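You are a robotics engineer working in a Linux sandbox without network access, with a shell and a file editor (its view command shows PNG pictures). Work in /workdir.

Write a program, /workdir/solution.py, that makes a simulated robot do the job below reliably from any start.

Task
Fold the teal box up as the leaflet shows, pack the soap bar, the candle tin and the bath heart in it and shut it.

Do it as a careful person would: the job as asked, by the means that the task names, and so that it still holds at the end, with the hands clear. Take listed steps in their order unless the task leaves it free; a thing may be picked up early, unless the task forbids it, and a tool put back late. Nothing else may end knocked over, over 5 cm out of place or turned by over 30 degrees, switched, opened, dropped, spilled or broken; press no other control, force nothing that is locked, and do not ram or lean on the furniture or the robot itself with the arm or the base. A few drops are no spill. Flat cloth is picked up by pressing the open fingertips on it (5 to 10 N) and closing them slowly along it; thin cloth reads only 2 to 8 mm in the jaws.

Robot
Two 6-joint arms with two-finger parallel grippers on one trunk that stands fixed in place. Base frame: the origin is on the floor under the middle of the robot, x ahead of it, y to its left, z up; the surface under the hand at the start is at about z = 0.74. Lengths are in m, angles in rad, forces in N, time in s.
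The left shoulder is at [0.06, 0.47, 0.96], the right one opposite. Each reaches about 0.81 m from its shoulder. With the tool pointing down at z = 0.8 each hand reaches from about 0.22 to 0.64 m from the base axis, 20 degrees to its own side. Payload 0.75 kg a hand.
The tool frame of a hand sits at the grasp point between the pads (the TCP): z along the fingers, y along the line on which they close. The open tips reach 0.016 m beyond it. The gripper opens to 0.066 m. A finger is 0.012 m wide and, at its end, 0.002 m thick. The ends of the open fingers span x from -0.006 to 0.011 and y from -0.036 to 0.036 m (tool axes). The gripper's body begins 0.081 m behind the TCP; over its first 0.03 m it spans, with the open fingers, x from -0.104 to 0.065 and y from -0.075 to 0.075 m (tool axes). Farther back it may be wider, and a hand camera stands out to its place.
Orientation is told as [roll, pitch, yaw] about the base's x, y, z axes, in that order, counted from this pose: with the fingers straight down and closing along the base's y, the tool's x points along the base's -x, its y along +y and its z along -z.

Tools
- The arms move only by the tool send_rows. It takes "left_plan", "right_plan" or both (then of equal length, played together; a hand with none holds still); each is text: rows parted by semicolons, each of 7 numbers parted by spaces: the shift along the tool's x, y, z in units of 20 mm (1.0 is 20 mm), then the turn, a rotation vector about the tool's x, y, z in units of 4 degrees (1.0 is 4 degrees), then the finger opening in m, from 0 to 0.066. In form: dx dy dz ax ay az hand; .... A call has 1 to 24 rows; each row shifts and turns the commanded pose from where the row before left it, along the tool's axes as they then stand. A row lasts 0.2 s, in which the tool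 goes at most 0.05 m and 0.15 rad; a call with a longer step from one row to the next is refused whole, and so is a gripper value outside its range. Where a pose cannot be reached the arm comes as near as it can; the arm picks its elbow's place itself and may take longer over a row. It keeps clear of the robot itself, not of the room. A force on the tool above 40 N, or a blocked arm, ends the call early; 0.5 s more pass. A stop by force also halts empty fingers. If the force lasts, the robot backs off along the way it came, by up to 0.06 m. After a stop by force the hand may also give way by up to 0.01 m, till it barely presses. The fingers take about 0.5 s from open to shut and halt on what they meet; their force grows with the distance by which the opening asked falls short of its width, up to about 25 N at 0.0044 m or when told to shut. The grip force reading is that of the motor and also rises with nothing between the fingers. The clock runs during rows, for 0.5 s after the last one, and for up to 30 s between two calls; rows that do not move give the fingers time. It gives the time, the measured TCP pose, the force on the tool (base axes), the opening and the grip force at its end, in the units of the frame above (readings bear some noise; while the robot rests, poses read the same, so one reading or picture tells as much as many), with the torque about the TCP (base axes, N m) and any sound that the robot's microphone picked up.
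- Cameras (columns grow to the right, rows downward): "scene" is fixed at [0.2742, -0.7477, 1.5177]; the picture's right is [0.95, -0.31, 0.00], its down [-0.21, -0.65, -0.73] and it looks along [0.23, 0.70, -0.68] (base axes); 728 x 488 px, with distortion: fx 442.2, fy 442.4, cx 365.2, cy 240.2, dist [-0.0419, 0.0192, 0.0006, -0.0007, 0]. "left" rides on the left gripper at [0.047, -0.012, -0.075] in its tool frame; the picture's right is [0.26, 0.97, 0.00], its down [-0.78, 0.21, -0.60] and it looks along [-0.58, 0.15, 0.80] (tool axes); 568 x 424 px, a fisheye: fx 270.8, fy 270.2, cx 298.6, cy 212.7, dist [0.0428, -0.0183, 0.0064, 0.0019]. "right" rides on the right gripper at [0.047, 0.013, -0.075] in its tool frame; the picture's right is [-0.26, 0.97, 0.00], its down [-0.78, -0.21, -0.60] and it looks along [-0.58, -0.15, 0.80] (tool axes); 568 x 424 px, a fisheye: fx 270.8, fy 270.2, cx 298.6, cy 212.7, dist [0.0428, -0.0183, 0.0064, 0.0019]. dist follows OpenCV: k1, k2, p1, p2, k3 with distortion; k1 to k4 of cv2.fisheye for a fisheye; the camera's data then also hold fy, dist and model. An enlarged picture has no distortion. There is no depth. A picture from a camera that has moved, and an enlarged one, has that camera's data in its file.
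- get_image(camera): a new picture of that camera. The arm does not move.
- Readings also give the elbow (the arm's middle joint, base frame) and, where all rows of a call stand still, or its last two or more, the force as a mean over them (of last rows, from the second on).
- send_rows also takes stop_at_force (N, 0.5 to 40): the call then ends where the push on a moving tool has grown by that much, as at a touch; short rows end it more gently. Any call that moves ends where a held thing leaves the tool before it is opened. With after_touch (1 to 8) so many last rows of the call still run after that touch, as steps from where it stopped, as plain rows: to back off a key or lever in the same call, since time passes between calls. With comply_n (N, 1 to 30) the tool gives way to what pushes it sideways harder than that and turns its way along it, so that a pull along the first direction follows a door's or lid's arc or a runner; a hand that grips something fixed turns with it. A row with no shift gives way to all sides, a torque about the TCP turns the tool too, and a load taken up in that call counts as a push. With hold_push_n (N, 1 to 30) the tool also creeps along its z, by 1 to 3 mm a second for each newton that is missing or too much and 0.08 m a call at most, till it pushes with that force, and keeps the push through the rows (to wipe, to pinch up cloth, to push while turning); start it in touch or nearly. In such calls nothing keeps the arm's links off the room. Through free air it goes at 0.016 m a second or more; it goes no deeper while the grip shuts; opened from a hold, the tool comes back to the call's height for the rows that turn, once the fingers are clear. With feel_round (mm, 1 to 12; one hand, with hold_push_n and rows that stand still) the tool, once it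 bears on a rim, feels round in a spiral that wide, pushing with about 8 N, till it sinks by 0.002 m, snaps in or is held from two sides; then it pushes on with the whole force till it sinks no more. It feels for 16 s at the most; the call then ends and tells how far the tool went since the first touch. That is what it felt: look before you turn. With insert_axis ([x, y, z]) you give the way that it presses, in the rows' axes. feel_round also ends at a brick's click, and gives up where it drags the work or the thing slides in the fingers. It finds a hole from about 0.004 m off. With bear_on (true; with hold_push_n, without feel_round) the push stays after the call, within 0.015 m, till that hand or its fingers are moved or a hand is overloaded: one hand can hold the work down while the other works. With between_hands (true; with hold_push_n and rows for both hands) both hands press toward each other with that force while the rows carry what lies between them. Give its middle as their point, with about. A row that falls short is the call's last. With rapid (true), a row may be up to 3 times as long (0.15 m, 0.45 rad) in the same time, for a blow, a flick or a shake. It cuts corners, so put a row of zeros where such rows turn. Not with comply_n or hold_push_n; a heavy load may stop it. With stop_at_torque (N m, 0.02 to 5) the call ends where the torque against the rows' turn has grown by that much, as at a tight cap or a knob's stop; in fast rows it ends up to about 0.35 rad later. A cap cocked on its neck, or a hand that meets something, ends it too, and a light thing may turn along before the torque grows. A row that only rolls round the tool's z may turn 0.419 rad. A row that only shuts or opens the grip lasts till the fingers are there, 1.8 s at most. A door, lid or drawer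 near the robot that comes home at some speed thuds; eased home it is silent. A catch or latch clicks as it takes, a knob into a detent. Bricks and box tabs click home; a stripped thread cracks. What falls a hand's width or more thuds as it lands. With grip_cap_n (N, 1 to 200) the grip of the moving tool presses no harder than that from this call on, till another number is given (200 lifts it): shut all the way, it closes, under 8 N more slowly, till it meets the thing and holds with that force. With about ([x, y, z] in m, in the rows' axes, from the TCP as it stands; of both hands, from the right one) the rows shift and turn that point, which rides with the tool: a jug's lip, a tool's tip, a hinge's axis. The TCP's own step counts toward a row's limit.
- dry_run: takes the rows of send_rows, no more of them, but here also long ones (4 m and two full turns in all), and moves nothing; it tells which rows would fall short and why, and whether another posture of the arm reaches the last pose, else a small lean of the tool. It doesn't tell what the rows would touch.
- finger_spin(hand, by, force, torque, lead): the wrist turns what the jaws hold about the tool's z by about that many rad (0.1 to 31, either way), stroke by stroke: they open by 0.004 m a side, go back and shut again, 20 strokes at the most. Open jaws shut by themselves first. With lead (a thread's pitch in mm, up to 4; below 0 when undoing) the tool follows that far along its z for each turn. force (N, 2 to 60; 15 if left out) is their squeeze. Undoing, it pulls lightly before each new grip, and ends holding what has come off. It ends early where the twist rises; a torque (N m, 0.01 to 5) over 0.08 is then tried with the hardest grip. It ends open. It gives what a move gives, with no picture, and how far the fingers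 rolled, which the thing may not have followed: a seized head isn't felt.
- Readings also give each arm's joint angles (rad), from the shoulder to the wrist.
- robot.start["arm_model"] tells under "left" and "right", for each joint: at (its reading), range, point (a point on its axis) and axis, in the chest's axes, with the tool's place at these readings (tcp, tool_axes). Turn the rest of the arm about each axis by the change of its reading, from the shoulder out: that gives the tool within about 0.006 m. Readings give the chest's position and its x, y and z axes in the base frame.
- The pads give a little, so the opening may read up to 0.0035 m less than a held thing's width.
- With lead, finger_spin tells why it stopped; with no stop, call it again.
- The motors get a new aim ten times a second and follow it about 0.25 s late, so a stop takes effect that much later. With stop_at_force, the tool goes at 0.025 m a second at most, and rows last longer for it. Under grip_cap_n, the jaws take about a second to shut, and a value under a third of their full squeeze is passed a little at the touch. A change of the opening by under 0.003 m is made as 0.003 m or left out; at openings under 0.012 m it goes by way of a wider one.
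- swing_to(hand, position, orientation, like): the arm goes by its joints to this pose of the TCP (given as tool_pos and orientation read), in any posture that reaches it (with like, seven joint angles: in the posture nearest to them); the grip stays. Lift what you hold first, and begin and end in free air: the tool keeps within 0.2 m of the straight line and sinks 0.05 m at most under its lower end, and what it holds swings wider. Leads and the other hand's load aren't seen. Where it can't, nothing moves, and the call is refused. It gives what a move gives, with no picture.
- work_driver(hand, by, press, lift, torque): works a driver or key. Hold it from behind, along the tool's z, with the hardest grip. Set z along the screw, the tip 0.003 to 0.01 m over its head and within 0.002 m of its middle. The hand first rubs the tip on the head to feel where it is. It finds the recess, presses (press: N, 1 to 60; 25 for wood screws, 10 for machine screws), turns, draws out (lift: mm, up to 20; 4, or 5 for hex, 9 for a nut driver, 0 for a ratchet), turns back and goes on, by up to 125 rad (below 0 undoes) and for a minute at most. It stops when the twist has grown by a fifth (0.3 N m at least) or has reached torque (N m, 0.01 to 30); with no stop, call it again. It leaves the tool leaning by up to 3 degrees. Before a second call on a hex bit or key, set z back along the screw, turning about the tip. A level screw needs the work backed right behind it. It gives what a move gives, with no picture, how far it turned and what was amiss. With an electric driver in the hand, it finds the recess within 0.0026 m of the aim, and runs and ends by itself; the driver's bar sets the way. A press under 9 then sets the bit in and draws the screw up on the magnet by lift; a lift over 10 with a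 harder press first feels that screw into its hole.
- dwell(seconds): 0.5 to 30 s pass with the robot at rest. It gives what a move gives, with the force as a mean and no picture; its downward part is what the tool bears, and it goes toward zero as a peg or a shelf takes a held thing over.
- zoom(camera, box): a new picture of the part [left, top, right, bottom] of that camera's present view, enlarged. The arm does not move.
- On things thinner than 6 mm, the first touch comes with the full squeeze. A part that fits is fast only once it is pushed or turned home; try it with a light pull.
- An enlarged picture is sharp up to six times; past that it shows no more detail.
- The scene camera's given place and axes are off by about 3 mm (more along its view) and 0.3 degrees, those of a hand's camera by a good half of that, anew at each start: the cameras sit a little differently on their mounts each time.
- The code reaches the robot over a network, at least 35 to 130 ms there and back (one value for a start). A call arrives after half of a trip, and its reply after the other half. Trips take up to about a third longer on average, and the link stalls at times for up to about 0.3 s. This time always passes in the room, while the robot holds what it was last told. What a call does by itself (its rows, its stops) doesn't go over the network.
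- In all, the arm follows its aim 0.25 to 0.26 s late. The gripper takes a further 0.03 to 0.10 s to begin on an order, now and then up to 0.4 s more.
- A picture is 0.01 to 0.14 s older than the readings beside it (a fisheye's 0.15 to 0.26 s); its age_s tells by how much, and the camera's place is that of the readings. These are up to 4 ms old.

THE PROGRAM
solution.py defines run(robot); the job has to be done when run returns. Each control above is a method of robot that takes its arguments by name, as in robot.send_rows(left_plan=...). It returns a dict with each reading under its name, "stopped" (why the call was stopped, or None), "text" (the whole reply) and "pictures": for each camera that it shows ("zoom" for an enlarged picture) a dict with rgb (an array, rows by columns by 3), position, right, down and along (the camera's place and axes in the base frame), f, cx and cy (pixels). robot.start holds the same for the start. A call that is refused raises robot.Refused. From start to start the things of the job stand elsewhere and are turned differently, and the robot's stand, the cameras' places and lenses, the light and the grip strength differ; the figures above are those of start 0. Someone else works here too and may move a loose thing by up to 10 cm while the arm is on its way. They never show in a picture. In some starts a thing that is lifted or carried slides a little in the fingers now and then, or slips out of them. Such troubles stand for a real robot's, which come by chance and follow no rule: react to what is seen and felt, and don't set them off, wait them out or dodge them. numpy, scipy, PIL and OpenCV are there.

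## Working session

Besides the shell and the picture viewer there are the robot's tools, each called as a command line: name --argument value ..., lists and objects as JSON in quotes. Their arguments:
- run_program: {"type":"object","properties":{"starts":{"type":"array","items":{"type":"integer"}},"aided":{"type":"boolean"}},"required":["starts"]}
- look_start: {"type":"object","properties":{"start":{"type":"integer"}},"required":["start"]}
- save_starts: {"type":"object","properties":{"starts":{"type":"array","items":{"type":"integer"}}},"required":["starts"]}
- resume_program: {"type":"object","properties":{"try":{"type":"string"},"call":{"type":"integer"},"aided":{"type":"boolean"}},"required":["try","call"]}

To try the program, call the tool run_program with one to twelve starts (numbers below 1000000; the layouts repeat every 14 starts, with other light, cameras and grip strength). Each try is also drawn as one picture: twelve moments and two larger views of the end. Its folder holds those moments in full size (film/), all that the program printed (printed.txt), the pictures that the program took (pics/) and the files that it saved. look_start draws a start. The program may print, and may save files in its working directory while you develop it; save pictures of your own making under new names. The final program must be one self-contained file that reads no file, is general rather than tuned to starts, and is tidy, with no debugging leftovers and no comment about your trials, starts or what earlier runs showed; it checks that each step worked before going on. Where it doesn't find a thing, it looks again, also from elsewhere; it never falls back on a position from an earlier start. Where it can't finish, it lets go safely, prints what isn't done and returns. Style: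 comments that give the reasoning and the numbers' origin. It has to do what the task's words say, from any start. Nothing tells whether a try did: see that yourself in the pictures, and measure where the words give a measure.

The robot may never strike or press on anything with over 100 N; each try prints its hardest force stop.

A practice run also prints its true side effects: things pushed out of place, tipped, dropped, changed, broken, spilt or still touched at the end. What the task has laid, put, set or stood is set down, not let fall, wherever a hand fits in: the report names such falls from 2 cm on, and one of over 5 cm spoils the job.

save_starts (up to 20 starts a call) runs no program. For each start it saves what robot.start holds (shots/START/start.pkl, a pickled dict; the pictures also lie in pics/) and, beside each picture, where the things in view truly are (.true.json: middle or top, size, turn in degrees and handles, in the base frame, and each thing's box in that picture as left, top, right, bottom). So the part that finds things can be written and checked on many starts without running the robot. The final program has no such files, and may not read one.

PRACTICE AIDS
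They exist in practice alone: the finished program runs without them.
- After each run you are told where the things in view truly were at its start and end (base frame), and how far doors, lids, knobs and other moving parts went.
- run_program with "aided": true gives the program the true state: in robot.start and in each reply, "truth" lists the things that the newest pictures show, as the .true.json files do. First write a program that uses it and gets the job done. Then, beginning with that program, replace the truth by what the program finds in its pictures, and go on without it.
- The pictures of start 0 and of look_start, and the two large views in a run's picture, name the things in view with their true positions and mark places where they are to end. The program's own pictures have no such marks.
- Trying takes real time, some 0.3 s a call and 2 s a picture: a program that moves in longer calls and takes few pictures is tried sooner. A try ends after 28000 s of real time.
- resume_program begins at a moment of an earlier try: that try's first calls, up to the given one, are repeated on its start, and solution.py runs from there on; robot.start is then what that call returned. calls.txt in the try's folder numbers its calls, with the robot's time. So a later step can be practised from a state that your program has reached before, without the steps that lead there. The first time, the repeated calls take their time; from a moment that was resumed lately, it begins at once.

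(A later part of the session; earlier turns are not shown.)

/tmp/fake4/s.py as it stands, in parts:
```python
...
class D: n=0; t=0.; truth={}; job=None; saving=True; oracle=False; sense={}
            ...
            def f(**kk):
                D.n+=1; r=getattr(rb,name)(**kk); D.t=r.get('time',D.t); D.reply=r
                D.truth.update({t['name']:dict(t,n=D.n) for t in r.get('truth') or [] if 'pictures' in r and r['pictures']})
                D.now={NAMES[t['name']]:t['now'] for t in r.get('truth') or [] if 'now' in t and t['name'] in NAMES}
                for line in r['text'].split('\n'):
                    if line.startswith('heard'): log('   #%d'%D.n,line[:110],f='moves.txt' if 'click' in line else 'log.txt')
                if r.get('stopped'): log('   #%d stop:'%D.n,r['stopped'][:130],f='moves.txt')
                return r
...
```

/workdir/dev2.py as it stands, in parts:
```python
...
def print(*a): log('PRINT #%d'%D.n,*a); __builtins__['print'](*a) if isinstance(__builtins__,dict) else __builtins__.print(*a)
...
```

```bash
cd /workdir; python3 - <<'E'
from PIL import Image
import glob
print(Image.open('runs/081_start138/film.png').size, Image.open('runs/081_start138/film/11_1208s.png').size)
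for s in [138,144,146]:
    print(s,[p.split('/')[-1] for p in sorted(glob.glob(f'runs/081_start{s}/pics/*scene.png'))])
E
grep -n "^def \|^class \|^    def " solution.py | head -200
```

```text
(1280, 1000) (640, 400)
138 ['000_scene.png', '003_scene.png']
144 ['000_scene.png', '004_scene.png']
146 ['000_scene.png', '004_scene.png']
33:class Trouble(Exception):
37:class Stuck(Exception):
43:def turn(vector):
48:def turn_of(matrix):
52:def unit(vector):
56:def wrap(angle):
60:def cos_sin(degrees):
64:def compass(vector):
68:def other(hand):
72:class Pose(NamedTuple):
79:    def moved(self, shift):
83:    def above(self, height):
86:    def slack(self):
89:    def opened(self, gap):
92:    def pushing(self, point, force):
95:    def towards(self, goal, part):
99:    def apart(self, goal):
104:def pointing(heading, lean, roll=0.):
109:def closing(line, lean=0., flip=1, down=-UP):
116:def tip_at(point, R, gap=0., pad=None):
124:def corner_drop(R, pad=None):
135:class Panel(NamedTuple):
142:def blank_panels():
144:    def mirrored(points):
147:    def add(name, parent, crease, outward, points):
180:class Box:
183:    def __init__(self, pose, angles=()):
193:    def __getitem__(self, name):
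196:    def folded(self, angles=(), **more):
199:    def placed(self, pose):
202:    def at(self, name, u, v, w=0.):
207:    def axes(self, name):
211:    def lid_angle(self):
215:    def local(self, point):
219:    def crease(self, name, along=0.):
225:    def corners(self):
228:    def distance(self, points, leave_out=()):
238:def depth_of(name):
244:def rim_pieces(length):
264:class Chain:
267:    def __init__(self, start, hand):
275:    def forward(self, q):
286:    def pose(self, q):
289:    def inverse(self, goal, q, rounds=30):
302:class Row(NamedTuple):
309:class Arm:
312:    def __init__(self, start, hand):
320:    def read(self, reply):
328:    def halt(self, gap):
332:    def tool(self):
336:    def goal(self):
340:    def lag(self):
344:    def tip(self, pad=None):
348:    def rows(self, poses):
363:    def plan_text(self, rows):
372:def pieces_needed(pairs, metres, radians):
379:class Rig:
382:    def __init__(self, robot):
388:    def call(self, tool, **arguments):
399:    def wait(self, seconds):
402:    def move(self, paths, speed=0.1, spin=0.55, rest=0, learn=True, cap=None, carrying=False):
426:    def send(self, arms, todo, cap, carrying):
453:    def picture(self, name):
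465:def disc(radius):
469:def thick(mask, radius):
474:def sample(image, pixels):
482:def camera_on(tool, lens, mount):
487:def corrected(camera, error):
491:class View:
494:    def __init__(self, name, picture, arm=None):
521:    def fingers(self, gap):
529:    def posed(self, rig):
538:    def project(self, points, camera=None):
554:    def votes(self, blur):
558:    def ignore(self, tiles):
564:    def hide(self, foot, gift):
576:def draw_box(view, box, corner, size, scale):
603:def silhouette(view, box):
607:def wrongness(views, box, tolerance=0.005):
618:class Comparison:
621:    def __init__(self, views, box, coarse):
631:    def cells(self, image, size):
634:    def errors(self, box):
641:    def cost(self, box):
645:def fit_box(views, box, doubts):
652:    def model(x):
674:def scan_creases(views, box, names):
684:def search_box(views, box, reach, twist):
705:def blank_outline():
715:def find_edges(view, pixels, normals, reach):
731:class Sighting(NamedTuple):
738:def sight_blank(view, box):
771:def adjust(rig, sightings):
777:    def residuals(x):
805:class Gift(NamedTuple):
821:class Find(NamedTuple):
827:def from_above(view, image, height):
834:def beyond_outline(name, x, y):
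843:def find_coloured(view, name, expected):
876:def label_match(image):
891:def find_tin(view, expected):
920:def find_gift(view, name, expected=None):
924:class Leaflet:
928:    def __init__(self, x, y, yaw):
933:    def points(self, along, up):
936:    def tiles(self):
941:    def distance(self, points):
947:def find_leaflet(views, box):
955:    def agreement(x, yaw):
973:def table_map(views):
1003:def shoulder(hand):
1007:class Reach:
1010:    def __init__(self, hand, path, held=0.):
1032:    def gap(self, distance, part=np.s_[:]):
1036:    def gap_to_arm(self, arm):
1042:def from_table(points):
1046:def from_stand(points):
1050:def worry(margin):
1055:def finger_ways(hand, point, leans=(0, 10, 20, 30, 40, 50, 58)):
1062:def flat_ways(direction, rolls):
1068:def grip_ways(places, dear):
1074:class Option(NamedTuple):
1080:class Planner:
1083:    def __init__(self, rig):
1093:    def assign_hands(self):
1098:    def on_table(self, points):
1102:    def from_leaflet(self, points):
1105:    def from_gifts(self, points, leave_out=()):
1115:    def choose_station(self, x):
1133:    def in_the_way(self, name, point, boxes, spare=0.):
1142:    def is_free(self, name, spot, room):
1150:    def margins(self, hand, path, box=None, touch=(), avoid=None):
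1173:    def cost(self, hand, option, *limits, **named):
1176:    def best(self, hand, options, *limits, **named):
1179:    def best_pair(self, hand, options, helpers, box=None, touch=(), helper_touch=()):
1191:    def home(self, hand):
1197:    def joint_line(self, start, goal):
1205:    def room(self, paths, moving, held):
1216:    def detours(self, now, end, moving):
1232:    def route(self, goals, held=0.):
1251:    def travel(self, goals, held=0.):
1265:    def park(self):
1285:class Watcher(Planner):
1288:    def __init__(self, rig):
1296:    def picture(self, name):
1304:    def calibrate(self, views):
1343:    def track(self, views, before):
1367:    def look(self):
1387:    def move_packed(self, box):
1392:    def survey(self, place):
1397:    def note_gifts(self, views):
1409:    def find_gifts(self):
1415:    def approach(self, goals):
1423:    def check_box(self, view, tolerance=0.009):
1438:class Hands(Watcher):
1441:    def __init__(self, rig):
1449:    def let_up(self, *hands):
1456:    def holding(self, spot, R, force=HOLD, box=None):
1460:    def holds(self, hand, spots):
1465:    def slide(self, goal):
1491:    def shift_tray(self, goal):
1510:    def pry(self, hand, name, places, roll=36):
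1554:    def sweeping(self, name, choice, angles):
1574:    def sweep(self, name, places, spots, peak, rest):
1603:    def fold_ear(self, name):
1645:    def ploughing(self, choice, steps, slope=35):
1656:    def rolling(self, choice, angles):
1681:    def across(ridge, R, force=0):
1685:    def roll_front(self):
1723:    def seat_tabs(self, pose, ridge, R):
1758:    def clamping(self, force, box):
1764:    def press_wall(self):
1775:    def lift_lid(self):
1803:    def behind_lid(self, choice, steps, force=2):
1815:    def rising(start, end):
1822:    def push_lid(self, steps, rolls):
1841:    def raise_back(self):
1848:    def astride(self, flip, lid, flap, depth, gap=0.052):
1858:    def shut(self):
1891:    def level(self, flip, height=0., force=0):
1897:    def press_home(self, flip=None):
1916:    def plan_carry(self, name, found, place, line, hands=HANDS):
1935:    def hovers(self, hand, point):
1938:    def sight(self, hand, name, pose):
1948:    def better_spot(self, name, place, line, cost):
1961:    def in_tray(self, name):
1964:    def drag(self, name, spot):
1986:    def grips(self, hand, name):
1989:    def carry(self, name, place, line=None):
2022:    def set_down(self, hand, name, put, check_box):
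2053:class Place(NamedTuple):
2061:class Step(NamedTuple):
2069:class Job(Hands):
2070:    def __init__(self, rig):
2077:    def clear_away(self, name, boxes):
2089:    def preparation(self, step):
2111:    def fold_panel(self, name, pry_at, sweep_at, spots, peak, rest):
2120:    def fold_front(self):
2128:    def front_stands(self):
2132:    def front_locked(self, clicked):
```

View /workdir/runs/081_start146/film.png

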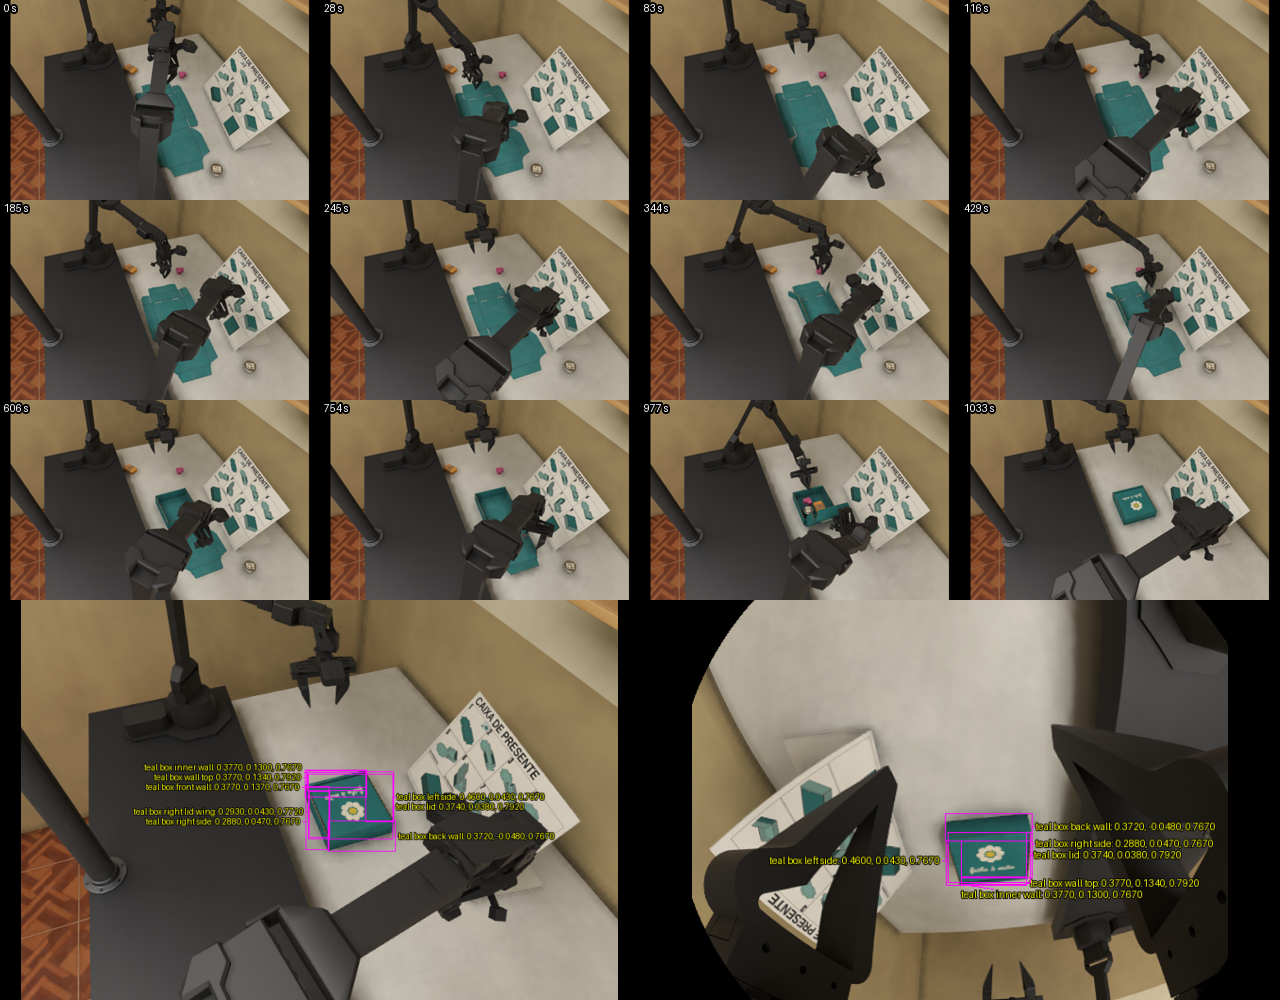

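```bash
cd /workdir; sed -n 2053,2262p solution.py
```

```text
class Place(NamedTuple):
    """Where the box has to lie for a step."""
    station: float = PUSHED_OUT
    v: float = 0               # the part of it that counts
    inward: float = 0.03       # how much nearer to the robot that may be than at the station
    slack: float = 0.03        # and how far off otherwise


class Step(NamedTuple):
    name: str
    place: Place
    done: object
    action: object
    will_do: object = None     # a lesser result that is accepted when trying again does not help


class Job(Hands):
    def __init__(self, rig):
        super().__init__(rig)
        self.finished = []
        self.count = Counter()

    # ------------------------------------------------------------ making room

    def clear_away(self, name, boxes):
        """Set a gift down at the nearest free spot that an upright hand reaches."""
        found = self.gifts[name]
        base = shoulder('left' if found.point[1] > 0 else 'right')
        spots = [spot for spot in GRID[::8, ::8].reshape(-1, 3) if 0.22 < np.linalg.norm((spot - base)[:2]) < 0.56]
        spots.sort(key=lambda spot: np.linalg.norm(spot - found.point))
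        for room in (0.04, 0.025, 0.015):
            for spot in spots:
                if self.is_free(name, spot, room) and not self.in_the_way(name, spot, boxes, room / 2):
                    return self.carry(name, spot)
        raise Stuck(f'there is no free spot for the {name}')

    def preparation(self, step):
        """What has to be done before a step can be, if anything."""
        if len(self.gifts) < len(GIFTS):
            return self.find_gifts,
        station, v, inward, slack = step.place
        goal = self.stations[station]
        goal[2] = self.box.pose[2] + wrap(goal[2] - self.box.pose[2])
        outward = np.clip(self.from_leaflet(self.box.placed(goal).corners()).min() - 0.01, 0.01, slack)
        x, y, _ = self.box.at('floor', 0, v) - self.box.placed(goal).at('floor', 0, v)
        shift = not (-inward < x < outward and abs(y) < 1.5 * slack and abs(goal[2] - self.box.pose[2]) < 6 * slack)
        if not step.name.startswith('pack'):
            boxes = [self.box.placed(pose) for pose in np.linspace(self.box.pose, goal, 4 if shift else 1)]
            boxes.append(self.box.placed(goal))
            for name in GIFTS:
                if name not in self.packed and self.in_the_way(name, self.gifts[name].point, boxes):
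                    return self.clear_away, name, boxes
        if shift:
            return (self.shift_tray if self.locked else self.slide), goal
        return None

    # ------------------------------------------------------------ the steps

    def fold_panel(self, name, pry_at, sweep_at, spots, peak, rest):
        # From above, a few degrees are hard to tell from fifteen, so there the jaws' feeling counts too.
        if self.lifted[name] < 3 and self.box[name] < (12 if self.lifted[name] else 40):
            self.pry(self.lid_hand, name, pry_at)
        else:
            # A crease keeps about 0.6 of its fold, so one that has come out short is taken that much further.
            more = (rest - self.box[name]) / 0.6 if self.box[name] > rest - 30 else 0
            self.sweep(name, sweep_at, spots, min(peak + more, 150 if 'side' in name else 174), rest)

    def fold_front(self):
        if sum(self.box[name] for name in FRONT) < (7 if self.lifted['top'] else 40):
            self.pry(self.front_hand, 'top', [0], roll=44)
        elif self.front_stands() and self.pressed < self.rolled:
            self.press_wall()
        else:
            self.roll_front()

    def front_stands(self):
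        """Loose, the creases spring back by far more than these bounds; but friction may hold them for a while."""
        return self.box['front'] > 80 and self.box['top'] + self.box['inner'] > 125

    def front_locked(self, clicked):
        if clicked and self.front_stands():
            self.locked, self.box = True, self.box.folded(LOCKED)
        return self.locked

    def fold_back(self):
        # A finger fits under the lid once its end is 35 mm high.
        if self.box.at('lid', 0, 315)[2] < TABLE + 0.035:
            self.lift_lid()
        else:
            self.raise_back()

    def spot(self, name):
        u, v = GIFTS[name].spot
        return self.box.at('floor', u * self.near, v, 1.5)

    def pack(self, name):
        if self.in_tray(name):     # but not in its place; there may be no room for the jaws round it
            self.drag(name, self.spot(name))
        else:
            self.carry(name, self.spot(name), self.box.axes('floor')[:, 0 if GIFTS[name].across else 1])

    def is_packed(self, name, spare=0):
        if name in self.gifts:
            spot, (low, high) = self.box.local(self.gifts[name].point), np.reshape(GIFTS[name].bounds, (2, 2)).T
            if (np.abs(spot * [self.near, 1] - (low + high) / 2) < (high - low) / 2 + spare).all():
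                self.packed[name] = spot
        return name in self.packed

    def steps(self):
        """The leaflet's steps. Wings and flap get their creases while the lid still lies on the table."""
        def crease(name, place, least, action):
            return Step('fold the ' + name, place, lambda: self.box[name] >= least, action,
                        lambda: self.box[name] >= least - 12)

        def panel(name, place, least, *how):
            return crease(name, place, least, partial(self.fold_panel, name, *how))

        near, far = ('R', 'L')[::self.near]
        inward, roomy = {'R': -1, 'L': 1}, Place(inward=0.045, slack=0.045)
        # Prying a panel on the robot's side takes the gripper's body to within 2 cm of the base plate.
        sides = (far, Place(DRAWN_IN, 60, slack=0.014), [60, 40, 75]), (near, Place(v=60, inward=0.006), [20, 50, 75])
        steps = []
        for side, place, pry_at in sides:
            spots = [('floor', 45 * inward[side], v) for v in (-20, -50)]
            steps.append(panel('side' + side, place, 85, pry_at, [20, 40], spots, 142, 93))
        for name in (end + side for end in ('back ear', 'front ear') for side in (far, near)):
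            steps.append(crease(name, Place(), 78, partial(self.fold_ear, name)))
        steps.append(Step('roll the front wall', Place(), lambda: self.front_locked(self.rig.clicks), self.fold_front,
                          lambda: self.front_locked(self.pressed >= 3)))
        for side, place in ((near, Place(v=240, inward=0.02, slack=0.035)), (far, Place(slack=0.035))):
            spots = [('lid', 40 * inward[side], 160), ('lid', 0, 160), ('back', 0, 120)]
            steps.append(panel('wing' + side, place, 86, [10, 30], [0], spots, 172, 94))
        # The flap is bent no more than it must be, as only its spring against the front wall holds the lid.
        steps.append(panel('flap', roomy, 48, [0, 30, -30], [0], [('lid', 0, 160), ('back', 0, 120)], 123, 64))
        steps.append(Step('raise the back wall', Place(slack=0.035), lambda: self.box.lid_angle > 28,
                          self.fold_back, lambda: self.box.lid_angle > 15))
        steps += [Step('pack the ' + name, roomy, partial(self.is_packed, name), partial(self.pack, name),
                       partial(self.is_packed, name, 6)) for name in GIFTS]
        # Back wall and lid add up to 180 degrees when shut, and the flap stays in the box down to 168.
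        steps.append(Step('shut the lid', roomy, lambda: self.box.lid_angle > 176.5,
                          lambda: self.press_home() if self.box.lid_angle > 168 else self.shut(),
                          lambda: self.box.lid_angle > 173))
        return steps

    def back_off(self, ahead=0.):
        """Drop every push, let go of the card and draw the hands back along their fingers."""
        loose = {hand: arm.tool().opened(min(OPEN, arm.width + 0.01) if arm.width > 0.001 else 0)
                 for hand, arm in self.arms.items()}
        self.rig.move(loose, rest=2, learn=False, cap=FULL)
        low = {hand: pose.moved(-pose.R[:, 2] * 0.06 + [ahead, 0, 0.02]) for hand, pose in loose.items()
               if pose.p[2] < 0.98}
        if low:
            self.rig.move(low, learn=False)

    def attempt(self, action, *arguments):
        """Do one operation and look at what came of it."""
        # A hand that the robot's guard holds at the base plate gets clear only by going ahead.
        for action, arguments in [(action, arguments)] + [(self.back_off, [x]) for x in (0, 0.04, -0.03, 0.08)]:
            try:
                action(*arguments)
                self.alarms *= action == self.back_off
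                return self.look()
            except Trouble as trouble:
                print(f'Backing off: {trouble}.')
                self.wary += 0.006 * ('out of reach' in str(trouble))
        raise Stuck('the hands cannot get clear')

    def work(self):
        start = self.rig.robot.start['pictures']
        views = [View(name, start[name], self.arms.get(name)) for name in ('scene', *HANDS)]
        for _ in range(3):
            if self.lid_hand is None:
                self.attempt(self.calibrate, views)
                views = []
        if self.lid_hand is None:
            raise Stuck('the flat blank was not found')
        self.carry_on()

    def carry_on(self):
        steps = self.steps()
        while len(self.finished) < len(steps):
            step = steps[len(self.finished)]
            if self.locked and self.box['front'] < 70:     # taken for locked without a click, it has sprung open
                self.locked = False
                del self.finished[self.finished.index('roll the front wall'):]
            elif step.done() or self.count[step.name] >= 4 and step.will_do and step.will_do():
                self.finished.append(step.name)
                self.wary = 0.
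            else:
                first = self.preparation(step)
                self.count[(step.name, 'preparing') if first else step.name] += 1
                if max(self.count[step.name], self.count[step.name, 'preparing']) > 12:
                    raise Stuck(f'could not {step.name}')
                self.attempt(*(first or [step.action]))


def run(robot):
    job = Job(Rig(robot))
    try:
        job.work()
        print('The box is folded, packed and shut.')
    except Stuck as reason:
        print(f'Giving up: {reason}.')
        try:
            job.back_off()
            job.park()
        except Trouble as trouble:
            print(f'The hands stay where they are: {trouble}.')
        print('Not done:', ', '.join(step.name for step in job.steps()[len(job.finished):]))
```

```bash
cd /workdir; python3 - <<'E'
from PIL import Image, ImageDraw
import glob
S=[138,139,140,141,142,144,145,146,147,148,185,193]
W=Image.new('RGB',(4*480,3*300))
for i,s in enumerate(S):
    p=sorted(glob.glob(f'runs/081_start{s}/film/*.png'))[-1]
    im=Image.open(p).convert('RGB').resize((480,300),Image.LANCZOS)
    ImageDraw.Draw(im).text((30,20),str(s),fill='yellow')
    W.paste(im,((i%4)*480,(i//4)*300))
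    print(s,[q.split('/')[-1][:-4] for q in sorted(glob.glob(f'runs/081_start{s}/pics/*.png'))[-12:]])
W.save('pics/s.png')
E
```

```text
138 ['533_left', '535_left', '536_right', '538_right', '563_left', '564_right', '566_right', '577_left', '578_right', '580_right', '607_left', '608_right']
139 ['422_right', '428_right', '430_left', '431_right', '434_left', '442_left', '448_left', '450_left', '451_right', '453_right', '480_left', '481_right']
140 ['441_right', '447_right', '450_left', '451_right', '454_left', '462_left', '467_left', '470_left', '471_right', '473_right', '500_left', '501_right']
141 ['441_right', '447_right', '450_left', '451_right', '453_left', '462_left', '467_left', '469_left', '470_right', '472_right', '499_left', '500_right']
142 ['493_right', '499_right', '502_left', '503_right', '505_left', '513_left', '519_left', '521_left', '522_right', '524_right', '551_left', '552_right']
144 ['435_right', '441_right', '443_left', '444_right', '447_left', '455_left', '460_left', '464_left', '465_right', '467_right', '494_left', '495_right']
145 ['521_right', '527_right', '529_left', '530_right', '532_left', '540_left', '546_left', '548_left', '549_right', '552_right', '579_left', '580_right']
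146 ['449_right', '456_right', '459_left', '460_right', '462_left', '470_left', '476_left', '478_left', '479_right', '481_right', '509_left', '510_right']
147 ['463_right', '470_right', '472_left', '473_right', '475_left', '483_left', '488_left', '490_left', '491_right', '493_right', '520_left', '521_right']
148 ['476_right', '482_right', '485_left', '486_right', '488_left', '497_left', '502_left', '504_left', '505_right', '507_right', '534_left', '535_right']
185 ['441_right', '448_right', '450_left', '451_right', '454_left', '464_left', '470_left', '473_left', '474_right', '477_left', '504_left', '505_right']
193 ['525_right', '531_right', '533_left', '534_right', '537_left', '548_left', '553_left', '556_left', '557_right', '559_left', '586_left', '587_right']
```

View /workdir/pics/s.png

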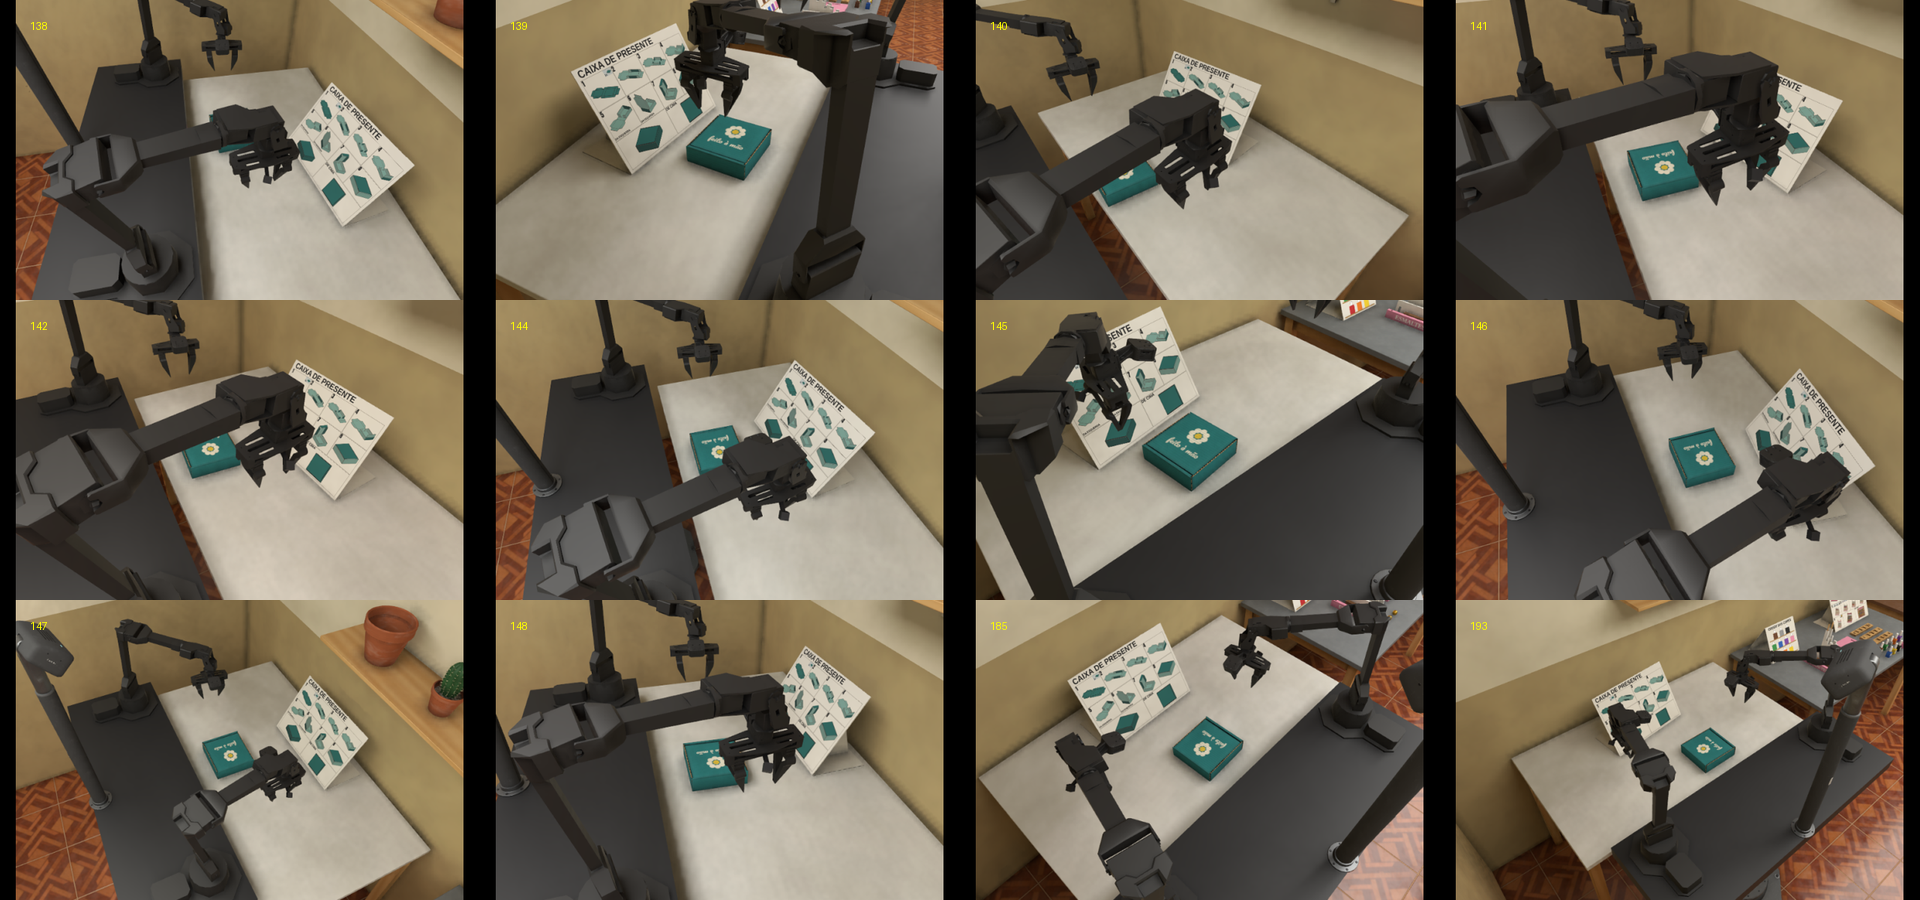

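```bash
cd /workdir; python3 - <<'E'
from PIL import Image, ImageDraw
import glob, numpy as np, cv2
S=[138,139,140,141,142,144,145,146,147,148,185,193]
Z=236
W=Image.new('RGB',(8*Z,6*Z))
def crop(p):
    im=np.array(Image.open(p).convert('RGB')); f=im.astype(float)
    m=((f[...,1]>1.35*f[...,0]+4)&(f[...,2]>1.2*f[...,0]+4)).astype(np.uint8)
    m=cv2.morphologyEx(m,cv2.MORPH_OPEN,np.ones((3,3)));m=cv2.morphologyEx(m,cv2.MORPH_CLOSE,np.ones((5,5)))
    n,l,st,c=cv2.connectedComponentsWithStats(m); k=1+st[1:,4].argmax(); x,y,w,h=st[k,:4]
    r=max(w,h)/2+10; cx,cy=x+w/2,y+h/2
    return Image.fromarray(im).crop((int(cx-r),int(cy-r),int(cx+r),int(cy+r))).resize((Z,Z),Image.LANCZOS)
for i,s in enumerate(S):
    P=sorted(glob.glob(f'runs/081_start{s}/pics/*.png'))
    for j,p in enumerate([P[-5],P[-4],P[-2],P[-1]]):
        im=crop(p); ImageDraw.Draw(im).text((3,3),f'{s} {p.split("/")[-1][:-4]}',fill='red')
        W.paste(im,(((i%2)*4+j)*Z,(i//2)*Z))
W.save('pics/s.png')
E
```

```text
(no output)
```

View /workdir/pics/s.png

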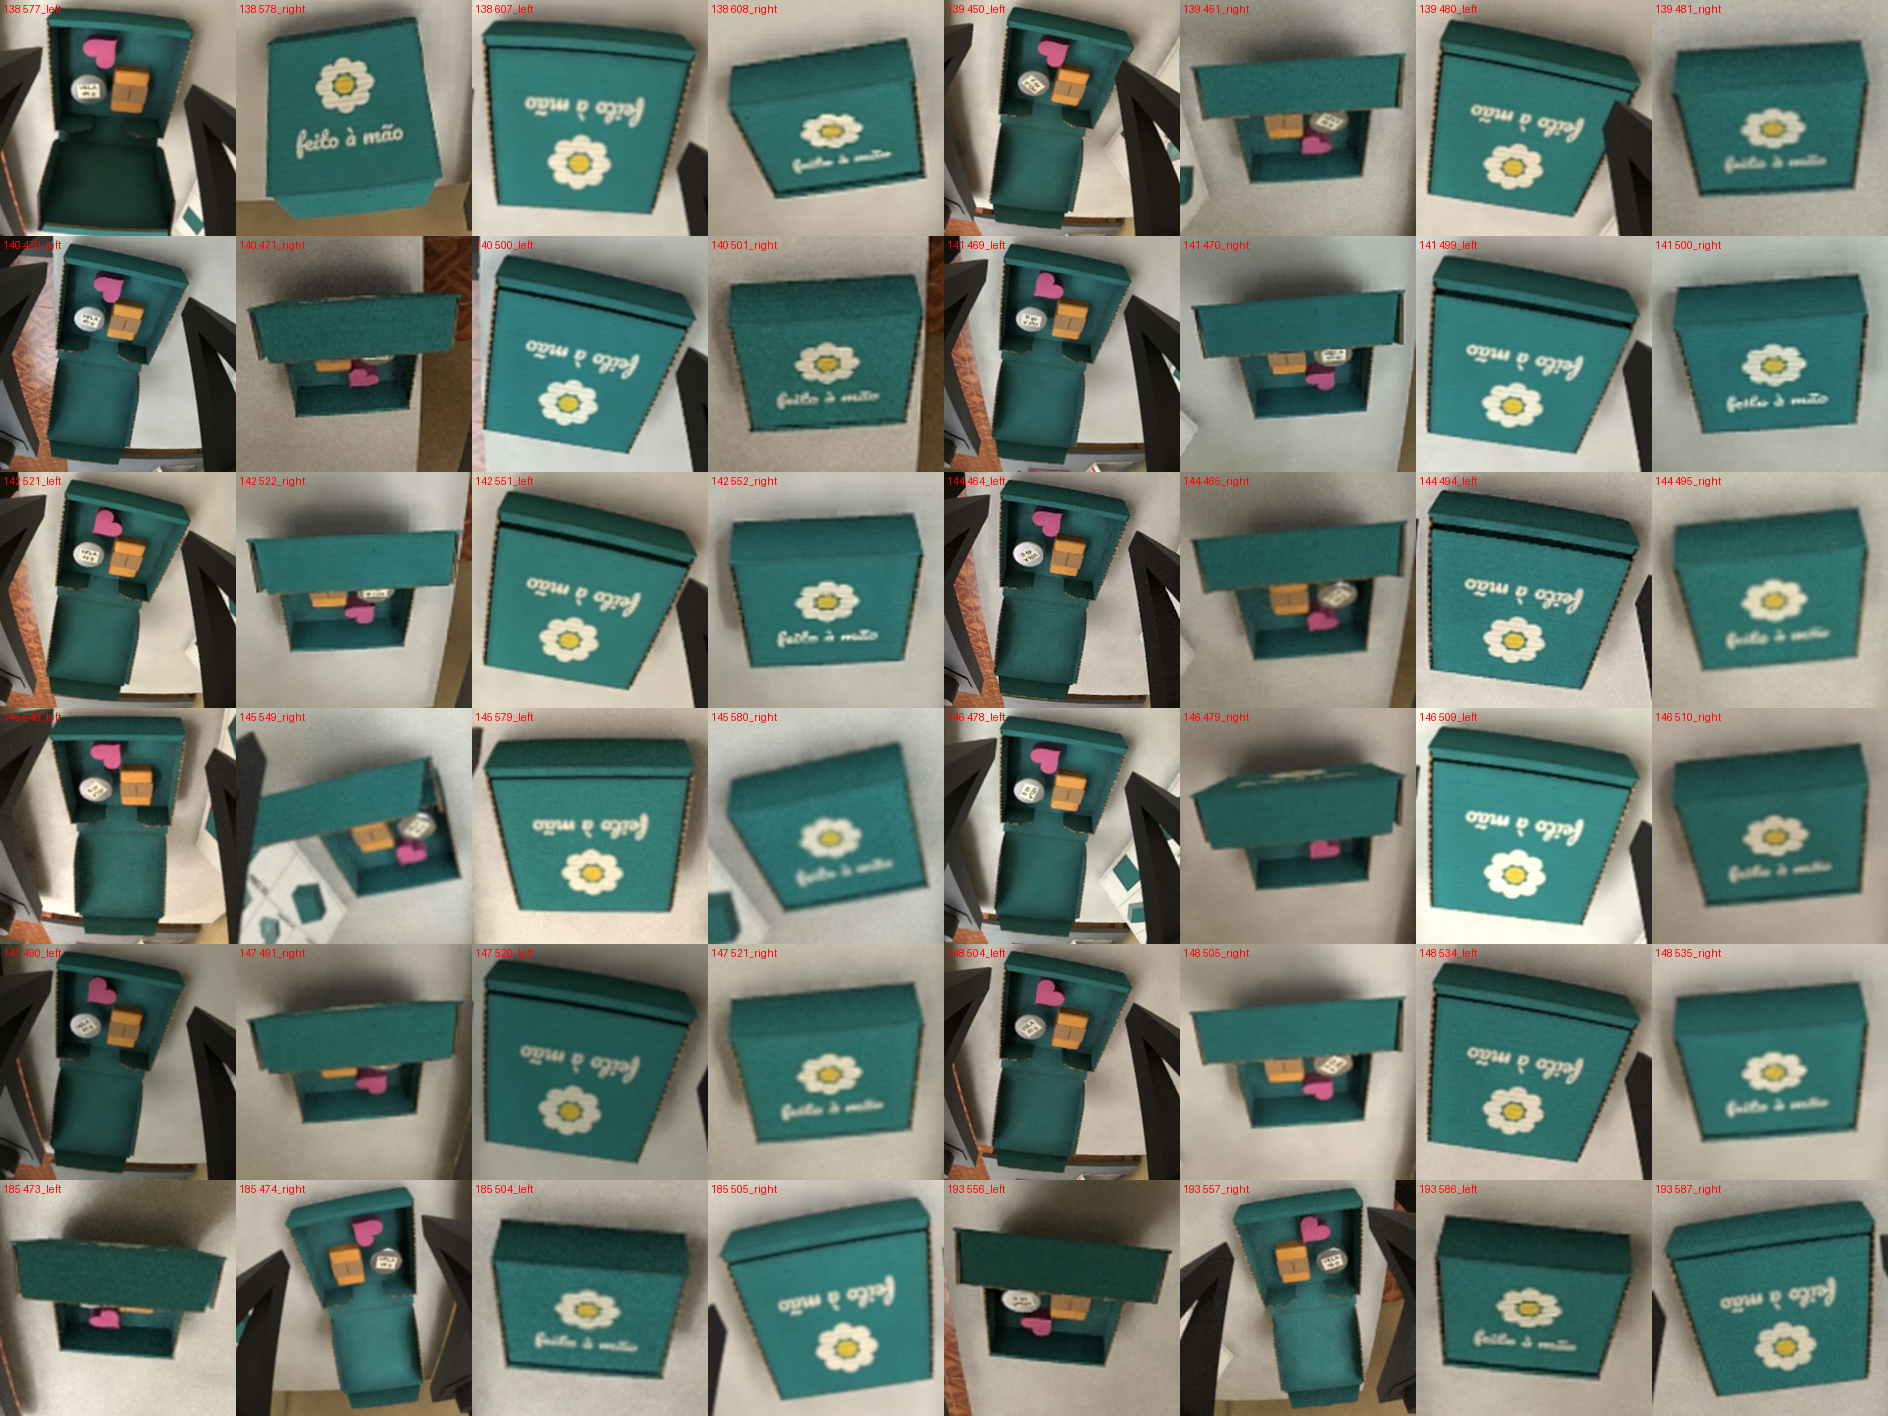

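```bash
cd /workdir; ls pics | head -50; ls runs/*/pics/*zoom*.png 2>/dev/null | head -20; for s in 138 144 148 146; do echo == $s; awk '{$1="";$2="";$3="";print}' runs/081_start$s/calls.txt | sort | uniq -c; ls runs/081_start$s/pics/*.png | xargs -n1 basename | sed 's/.png//;s/_left/L/;s/_right/R/' | tr '\n' ' '; echo; done; sed -n 1,32p solution.py
```

```text
a.png
b.png
f0left.png
f0right.png
f0scene.png
m0.png
m1.png
m2.png
o0112.png
o0186.png
o0455.png
o2.png
ortho.png
s.png
== 138
      4    dwell
    128    get_image
    422    send_rows
000L 000R 000_scene 003_scene 004L 005R 008L 009R 011L 012R 015L 016R 019L 020R 024L 025R 028L 029R 032L 033R 037R 052R 056L 057R 060L 074L 077L 078R 081L 089L 090R 093L 101L 102R 104R 115L 116R 119R 129L 130R 134R 148L 149R 152L 159L 160R 163R 173L 174R 177R 191L 192R 195L 208L 209R 212L 225L 226R 229R 241L 242R 246R 258L 259R 261L 272L 273R 276L 306L 307R 309R 319L 320R 322R 331L 332R 336R 345L 346R 348R 358L 359R 361R 370L 371R 375R 384L 385R 387R 398L 399R 402R 412L 413R 415R 425L 426R 429L 441L 443L 444R 446R 458L 459R 461L 471L 472R 474L 484L 490L 493L 494R 496R 507R 513R 515L 516R 518L 527L 533L 535L 536R 538R 563L 564R 566R 577L 578R 580R 607L 608R 
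== 144
      4    dwell
    105    get_image
    336    send_rows
000L 000R 000_scene 004_scene 005L 006R 008L 009R 012L 013R 015L 016R 019L 020R 024L 025R 028L 029R 032L 033R 036L 050L 054L 055R 058R 069L 070R 074L 082L 083R 086R 096L 097R 101R 117L 118R 121L 129L 130R 132R 142L 143R 147R 161L 162R 166L 178L 179R 183L 196L 197R 200R 213L 214R 217R 229L 230R 233L 243L 244R 248L 277L 278R 281R 292L 293R 297R 306L 307R 309R 319L 320R 322R 332L 333R 336R 346L 347R 349R 359L 360R 364R 373L 374R 376R 387L 388R 390R 402L 403R 405L 413L 419L 421L 422R 424R 435R 441R 443L 444R 447L 455L 460L 464L 465R 467R 494L 495R 
== 148
      4    dwell
    116    get_image
    363    send_rows
000L 000R 000_scene 004_scene 005L 006R 008L 009R 012L 013R 015L 016R 020L 021R 025L 026R 029L 030R 033L 034R 037L 043L 045L 046R 050L 065L 069L 070R 073R 084L 086R 088L 102L 104L 105R 108L 116L 117R 120R 130L 131R 134R 144L 145R 149R 164L 165R 168L 175L 176R 179R 189L 190R 193R 208L 209R 212L 225L 226R 229L 241L 242R 246R 258L 259R 262R 275L 276R 279L 289L 290R 294L 323L 324R 326R 335L 336R 339R 348L 349R 352R 362L 363R 365R 375L 376R 379R 388L 389R 392R 402L 403R 405R 414L 415R 417R 428L 429R 431R 443L 444R 446L 456L 463L 465L 466R 468R 476R 482R 485L 486R 488L 497L 502L 504L 505R 507R 534L 535R 
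== 146
      4    dwell
    109    get_image
    348    send_rows
000L 000R 000_scene 004_scene 005L 006R 008L 009R 012L 013R 015L 016R 019L 020R 024L 025R 028L 029R 032L 033R 037R 052R 057L 058R 061L 075L 076R 079L 087L 088R 091R 101L 102R 106R 121L 122R 125L 133L 134R 136R 146L 147R 150R 160L 161R 164R 179L 180R 184L 196L 197R 201L 213L 214R 217R 229L 230R 234R 246L 247R 249L 260L 261R 264L 293L 294R 298R 308L 309R 313R 322L 323R 325R 335L 336R 339R 349L 350R 352R 363L 364R 367R 376L 377R 380R 390L 391R 393R 405L 406R 408L 413L 415L 416R 418L 427L 433L 435L 436R 439R 449R 456R 459L 460R 462L 470L 476L 478L 479R 481R 509L 510R 
"""Fold the teal mailer box, pack the soap bar, the candle tin and the bath heart in it, and shut it.

The flat blank first serves as a target to calibrate the arms and the cameras. From then on a loop looks at the box,
fits a model of its hinged panels to the pictures and does the first step that is still missing, so that every step is
checked, and done again if it did not take. Card springs back, so each crease is folded well past its final angle
while the other hand holds the box.

Lengths are in m and forces in N, but places on the blank are in mm; angles of creases and leans are in degrees.
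"""
import itertools
import re
from collections import Counter
from functools import partial
from typing import NamedTuple

import cv2
import numpy as np
from scipy.ndimage import binary_fill_holes
from scipy.optimize import least_squares
from scipy.spatial.distance import cdist
from scipy.spatial.transform import Rotation

HANDS = ('left', 'right')
SIGN = {'left': 1, 'right': -1}      # the side of y on which each arm stands
TABLE = 0.74
OPEN = 0.066
TIP = 0.016                          # the finger ends lie this far beyond the TCP ...
TIP_X = 0.0035                       # ... and their middle this far along the tool's x
UP = np.array([0., 0., 1.])
HANGING = np.diag([-1., 1., -1.])    # the tool's axes at orientation (0, 0, 0)
```

```bash
cd /workdir; ls; ls runs | head -30; find . -iname "*leaf*" | head -20; find . -iname "*zoom*" | head
```

```text
L
M
MM
S
an1.py
an2.py
an3.py
an4.py
build.py
build2.py
cal.pkl
dev2.py
ed.py
ends.py
exp
fake.py
fake2.py
fakeall.sh
fing.py
flatfit.py
hinges.py
lay.py
lay2.py
lib.py
lib2.py
lint.py
log.txt
moves.txt
new
new_062
new_068
new_077
new_080
new_081
ortho.py
pics
r1.py
r2.py
r3.py
r4.py
runs
sheet.py
shots
solution.py
src
start0
t1.py
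t10.py
t11.py
t12.py
t13.py
t14.py
t15.py
t16.py
t17.py
t18.py
t19.py
t2.py
t20.py
t21.py
t3.py
t4.py
t5.py
t6.py
t7.py
t8.py
t9.py
t_find.py
t_pry.py
t_pry2.py
t_soap.py
t_soap2.py
t_wr.py
tr.py
tt.py
view2.py
vv.py
x1.py
x2.py
x3.py
x_pry.py
002_start8
003_start8
004_start4
005_start4
005_start7
006_start4
007_start4
008_start4
009_start4
010_start4
011_start4
012_start4
013_start4
014_start4
015_start4
016_start4
017_start4
018_start4
019_start4
020_start4
021_start4
022_start4
023_start4
024_start4
025_start4
026_start4
027_start4
028_start4
029_start4
030_start4
```

```bash
cd /workdir; python3 - <<'E'
from PIL import Image, ImageDraw
import glob
rows=[(138,['535_left','538_right','563_left','564_right']),(144,['229_left','243_left','244_right','277_left']),(148,['033_left','045_left','084_left','104_left']),(146,['405_left','408_left','413_left','415_left'])]
W=Image.new('RGB',(4*454,4*339))
for i,(s,ns) in enumerate(rows):
    for j,n in enumerate(ns):
        im=Image.open(f'runs/081_start{s}/pics/{n}.png').convert('RGB').resize((454,339),Image.LANCZOS)
        ImageDraw.Draw(im).text((3,3),f'{s} {n}',fill='red')
        W.paste(im,(j*454,i*339))
W.save('pics/s.png')
E
```

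```text
(no output)
```

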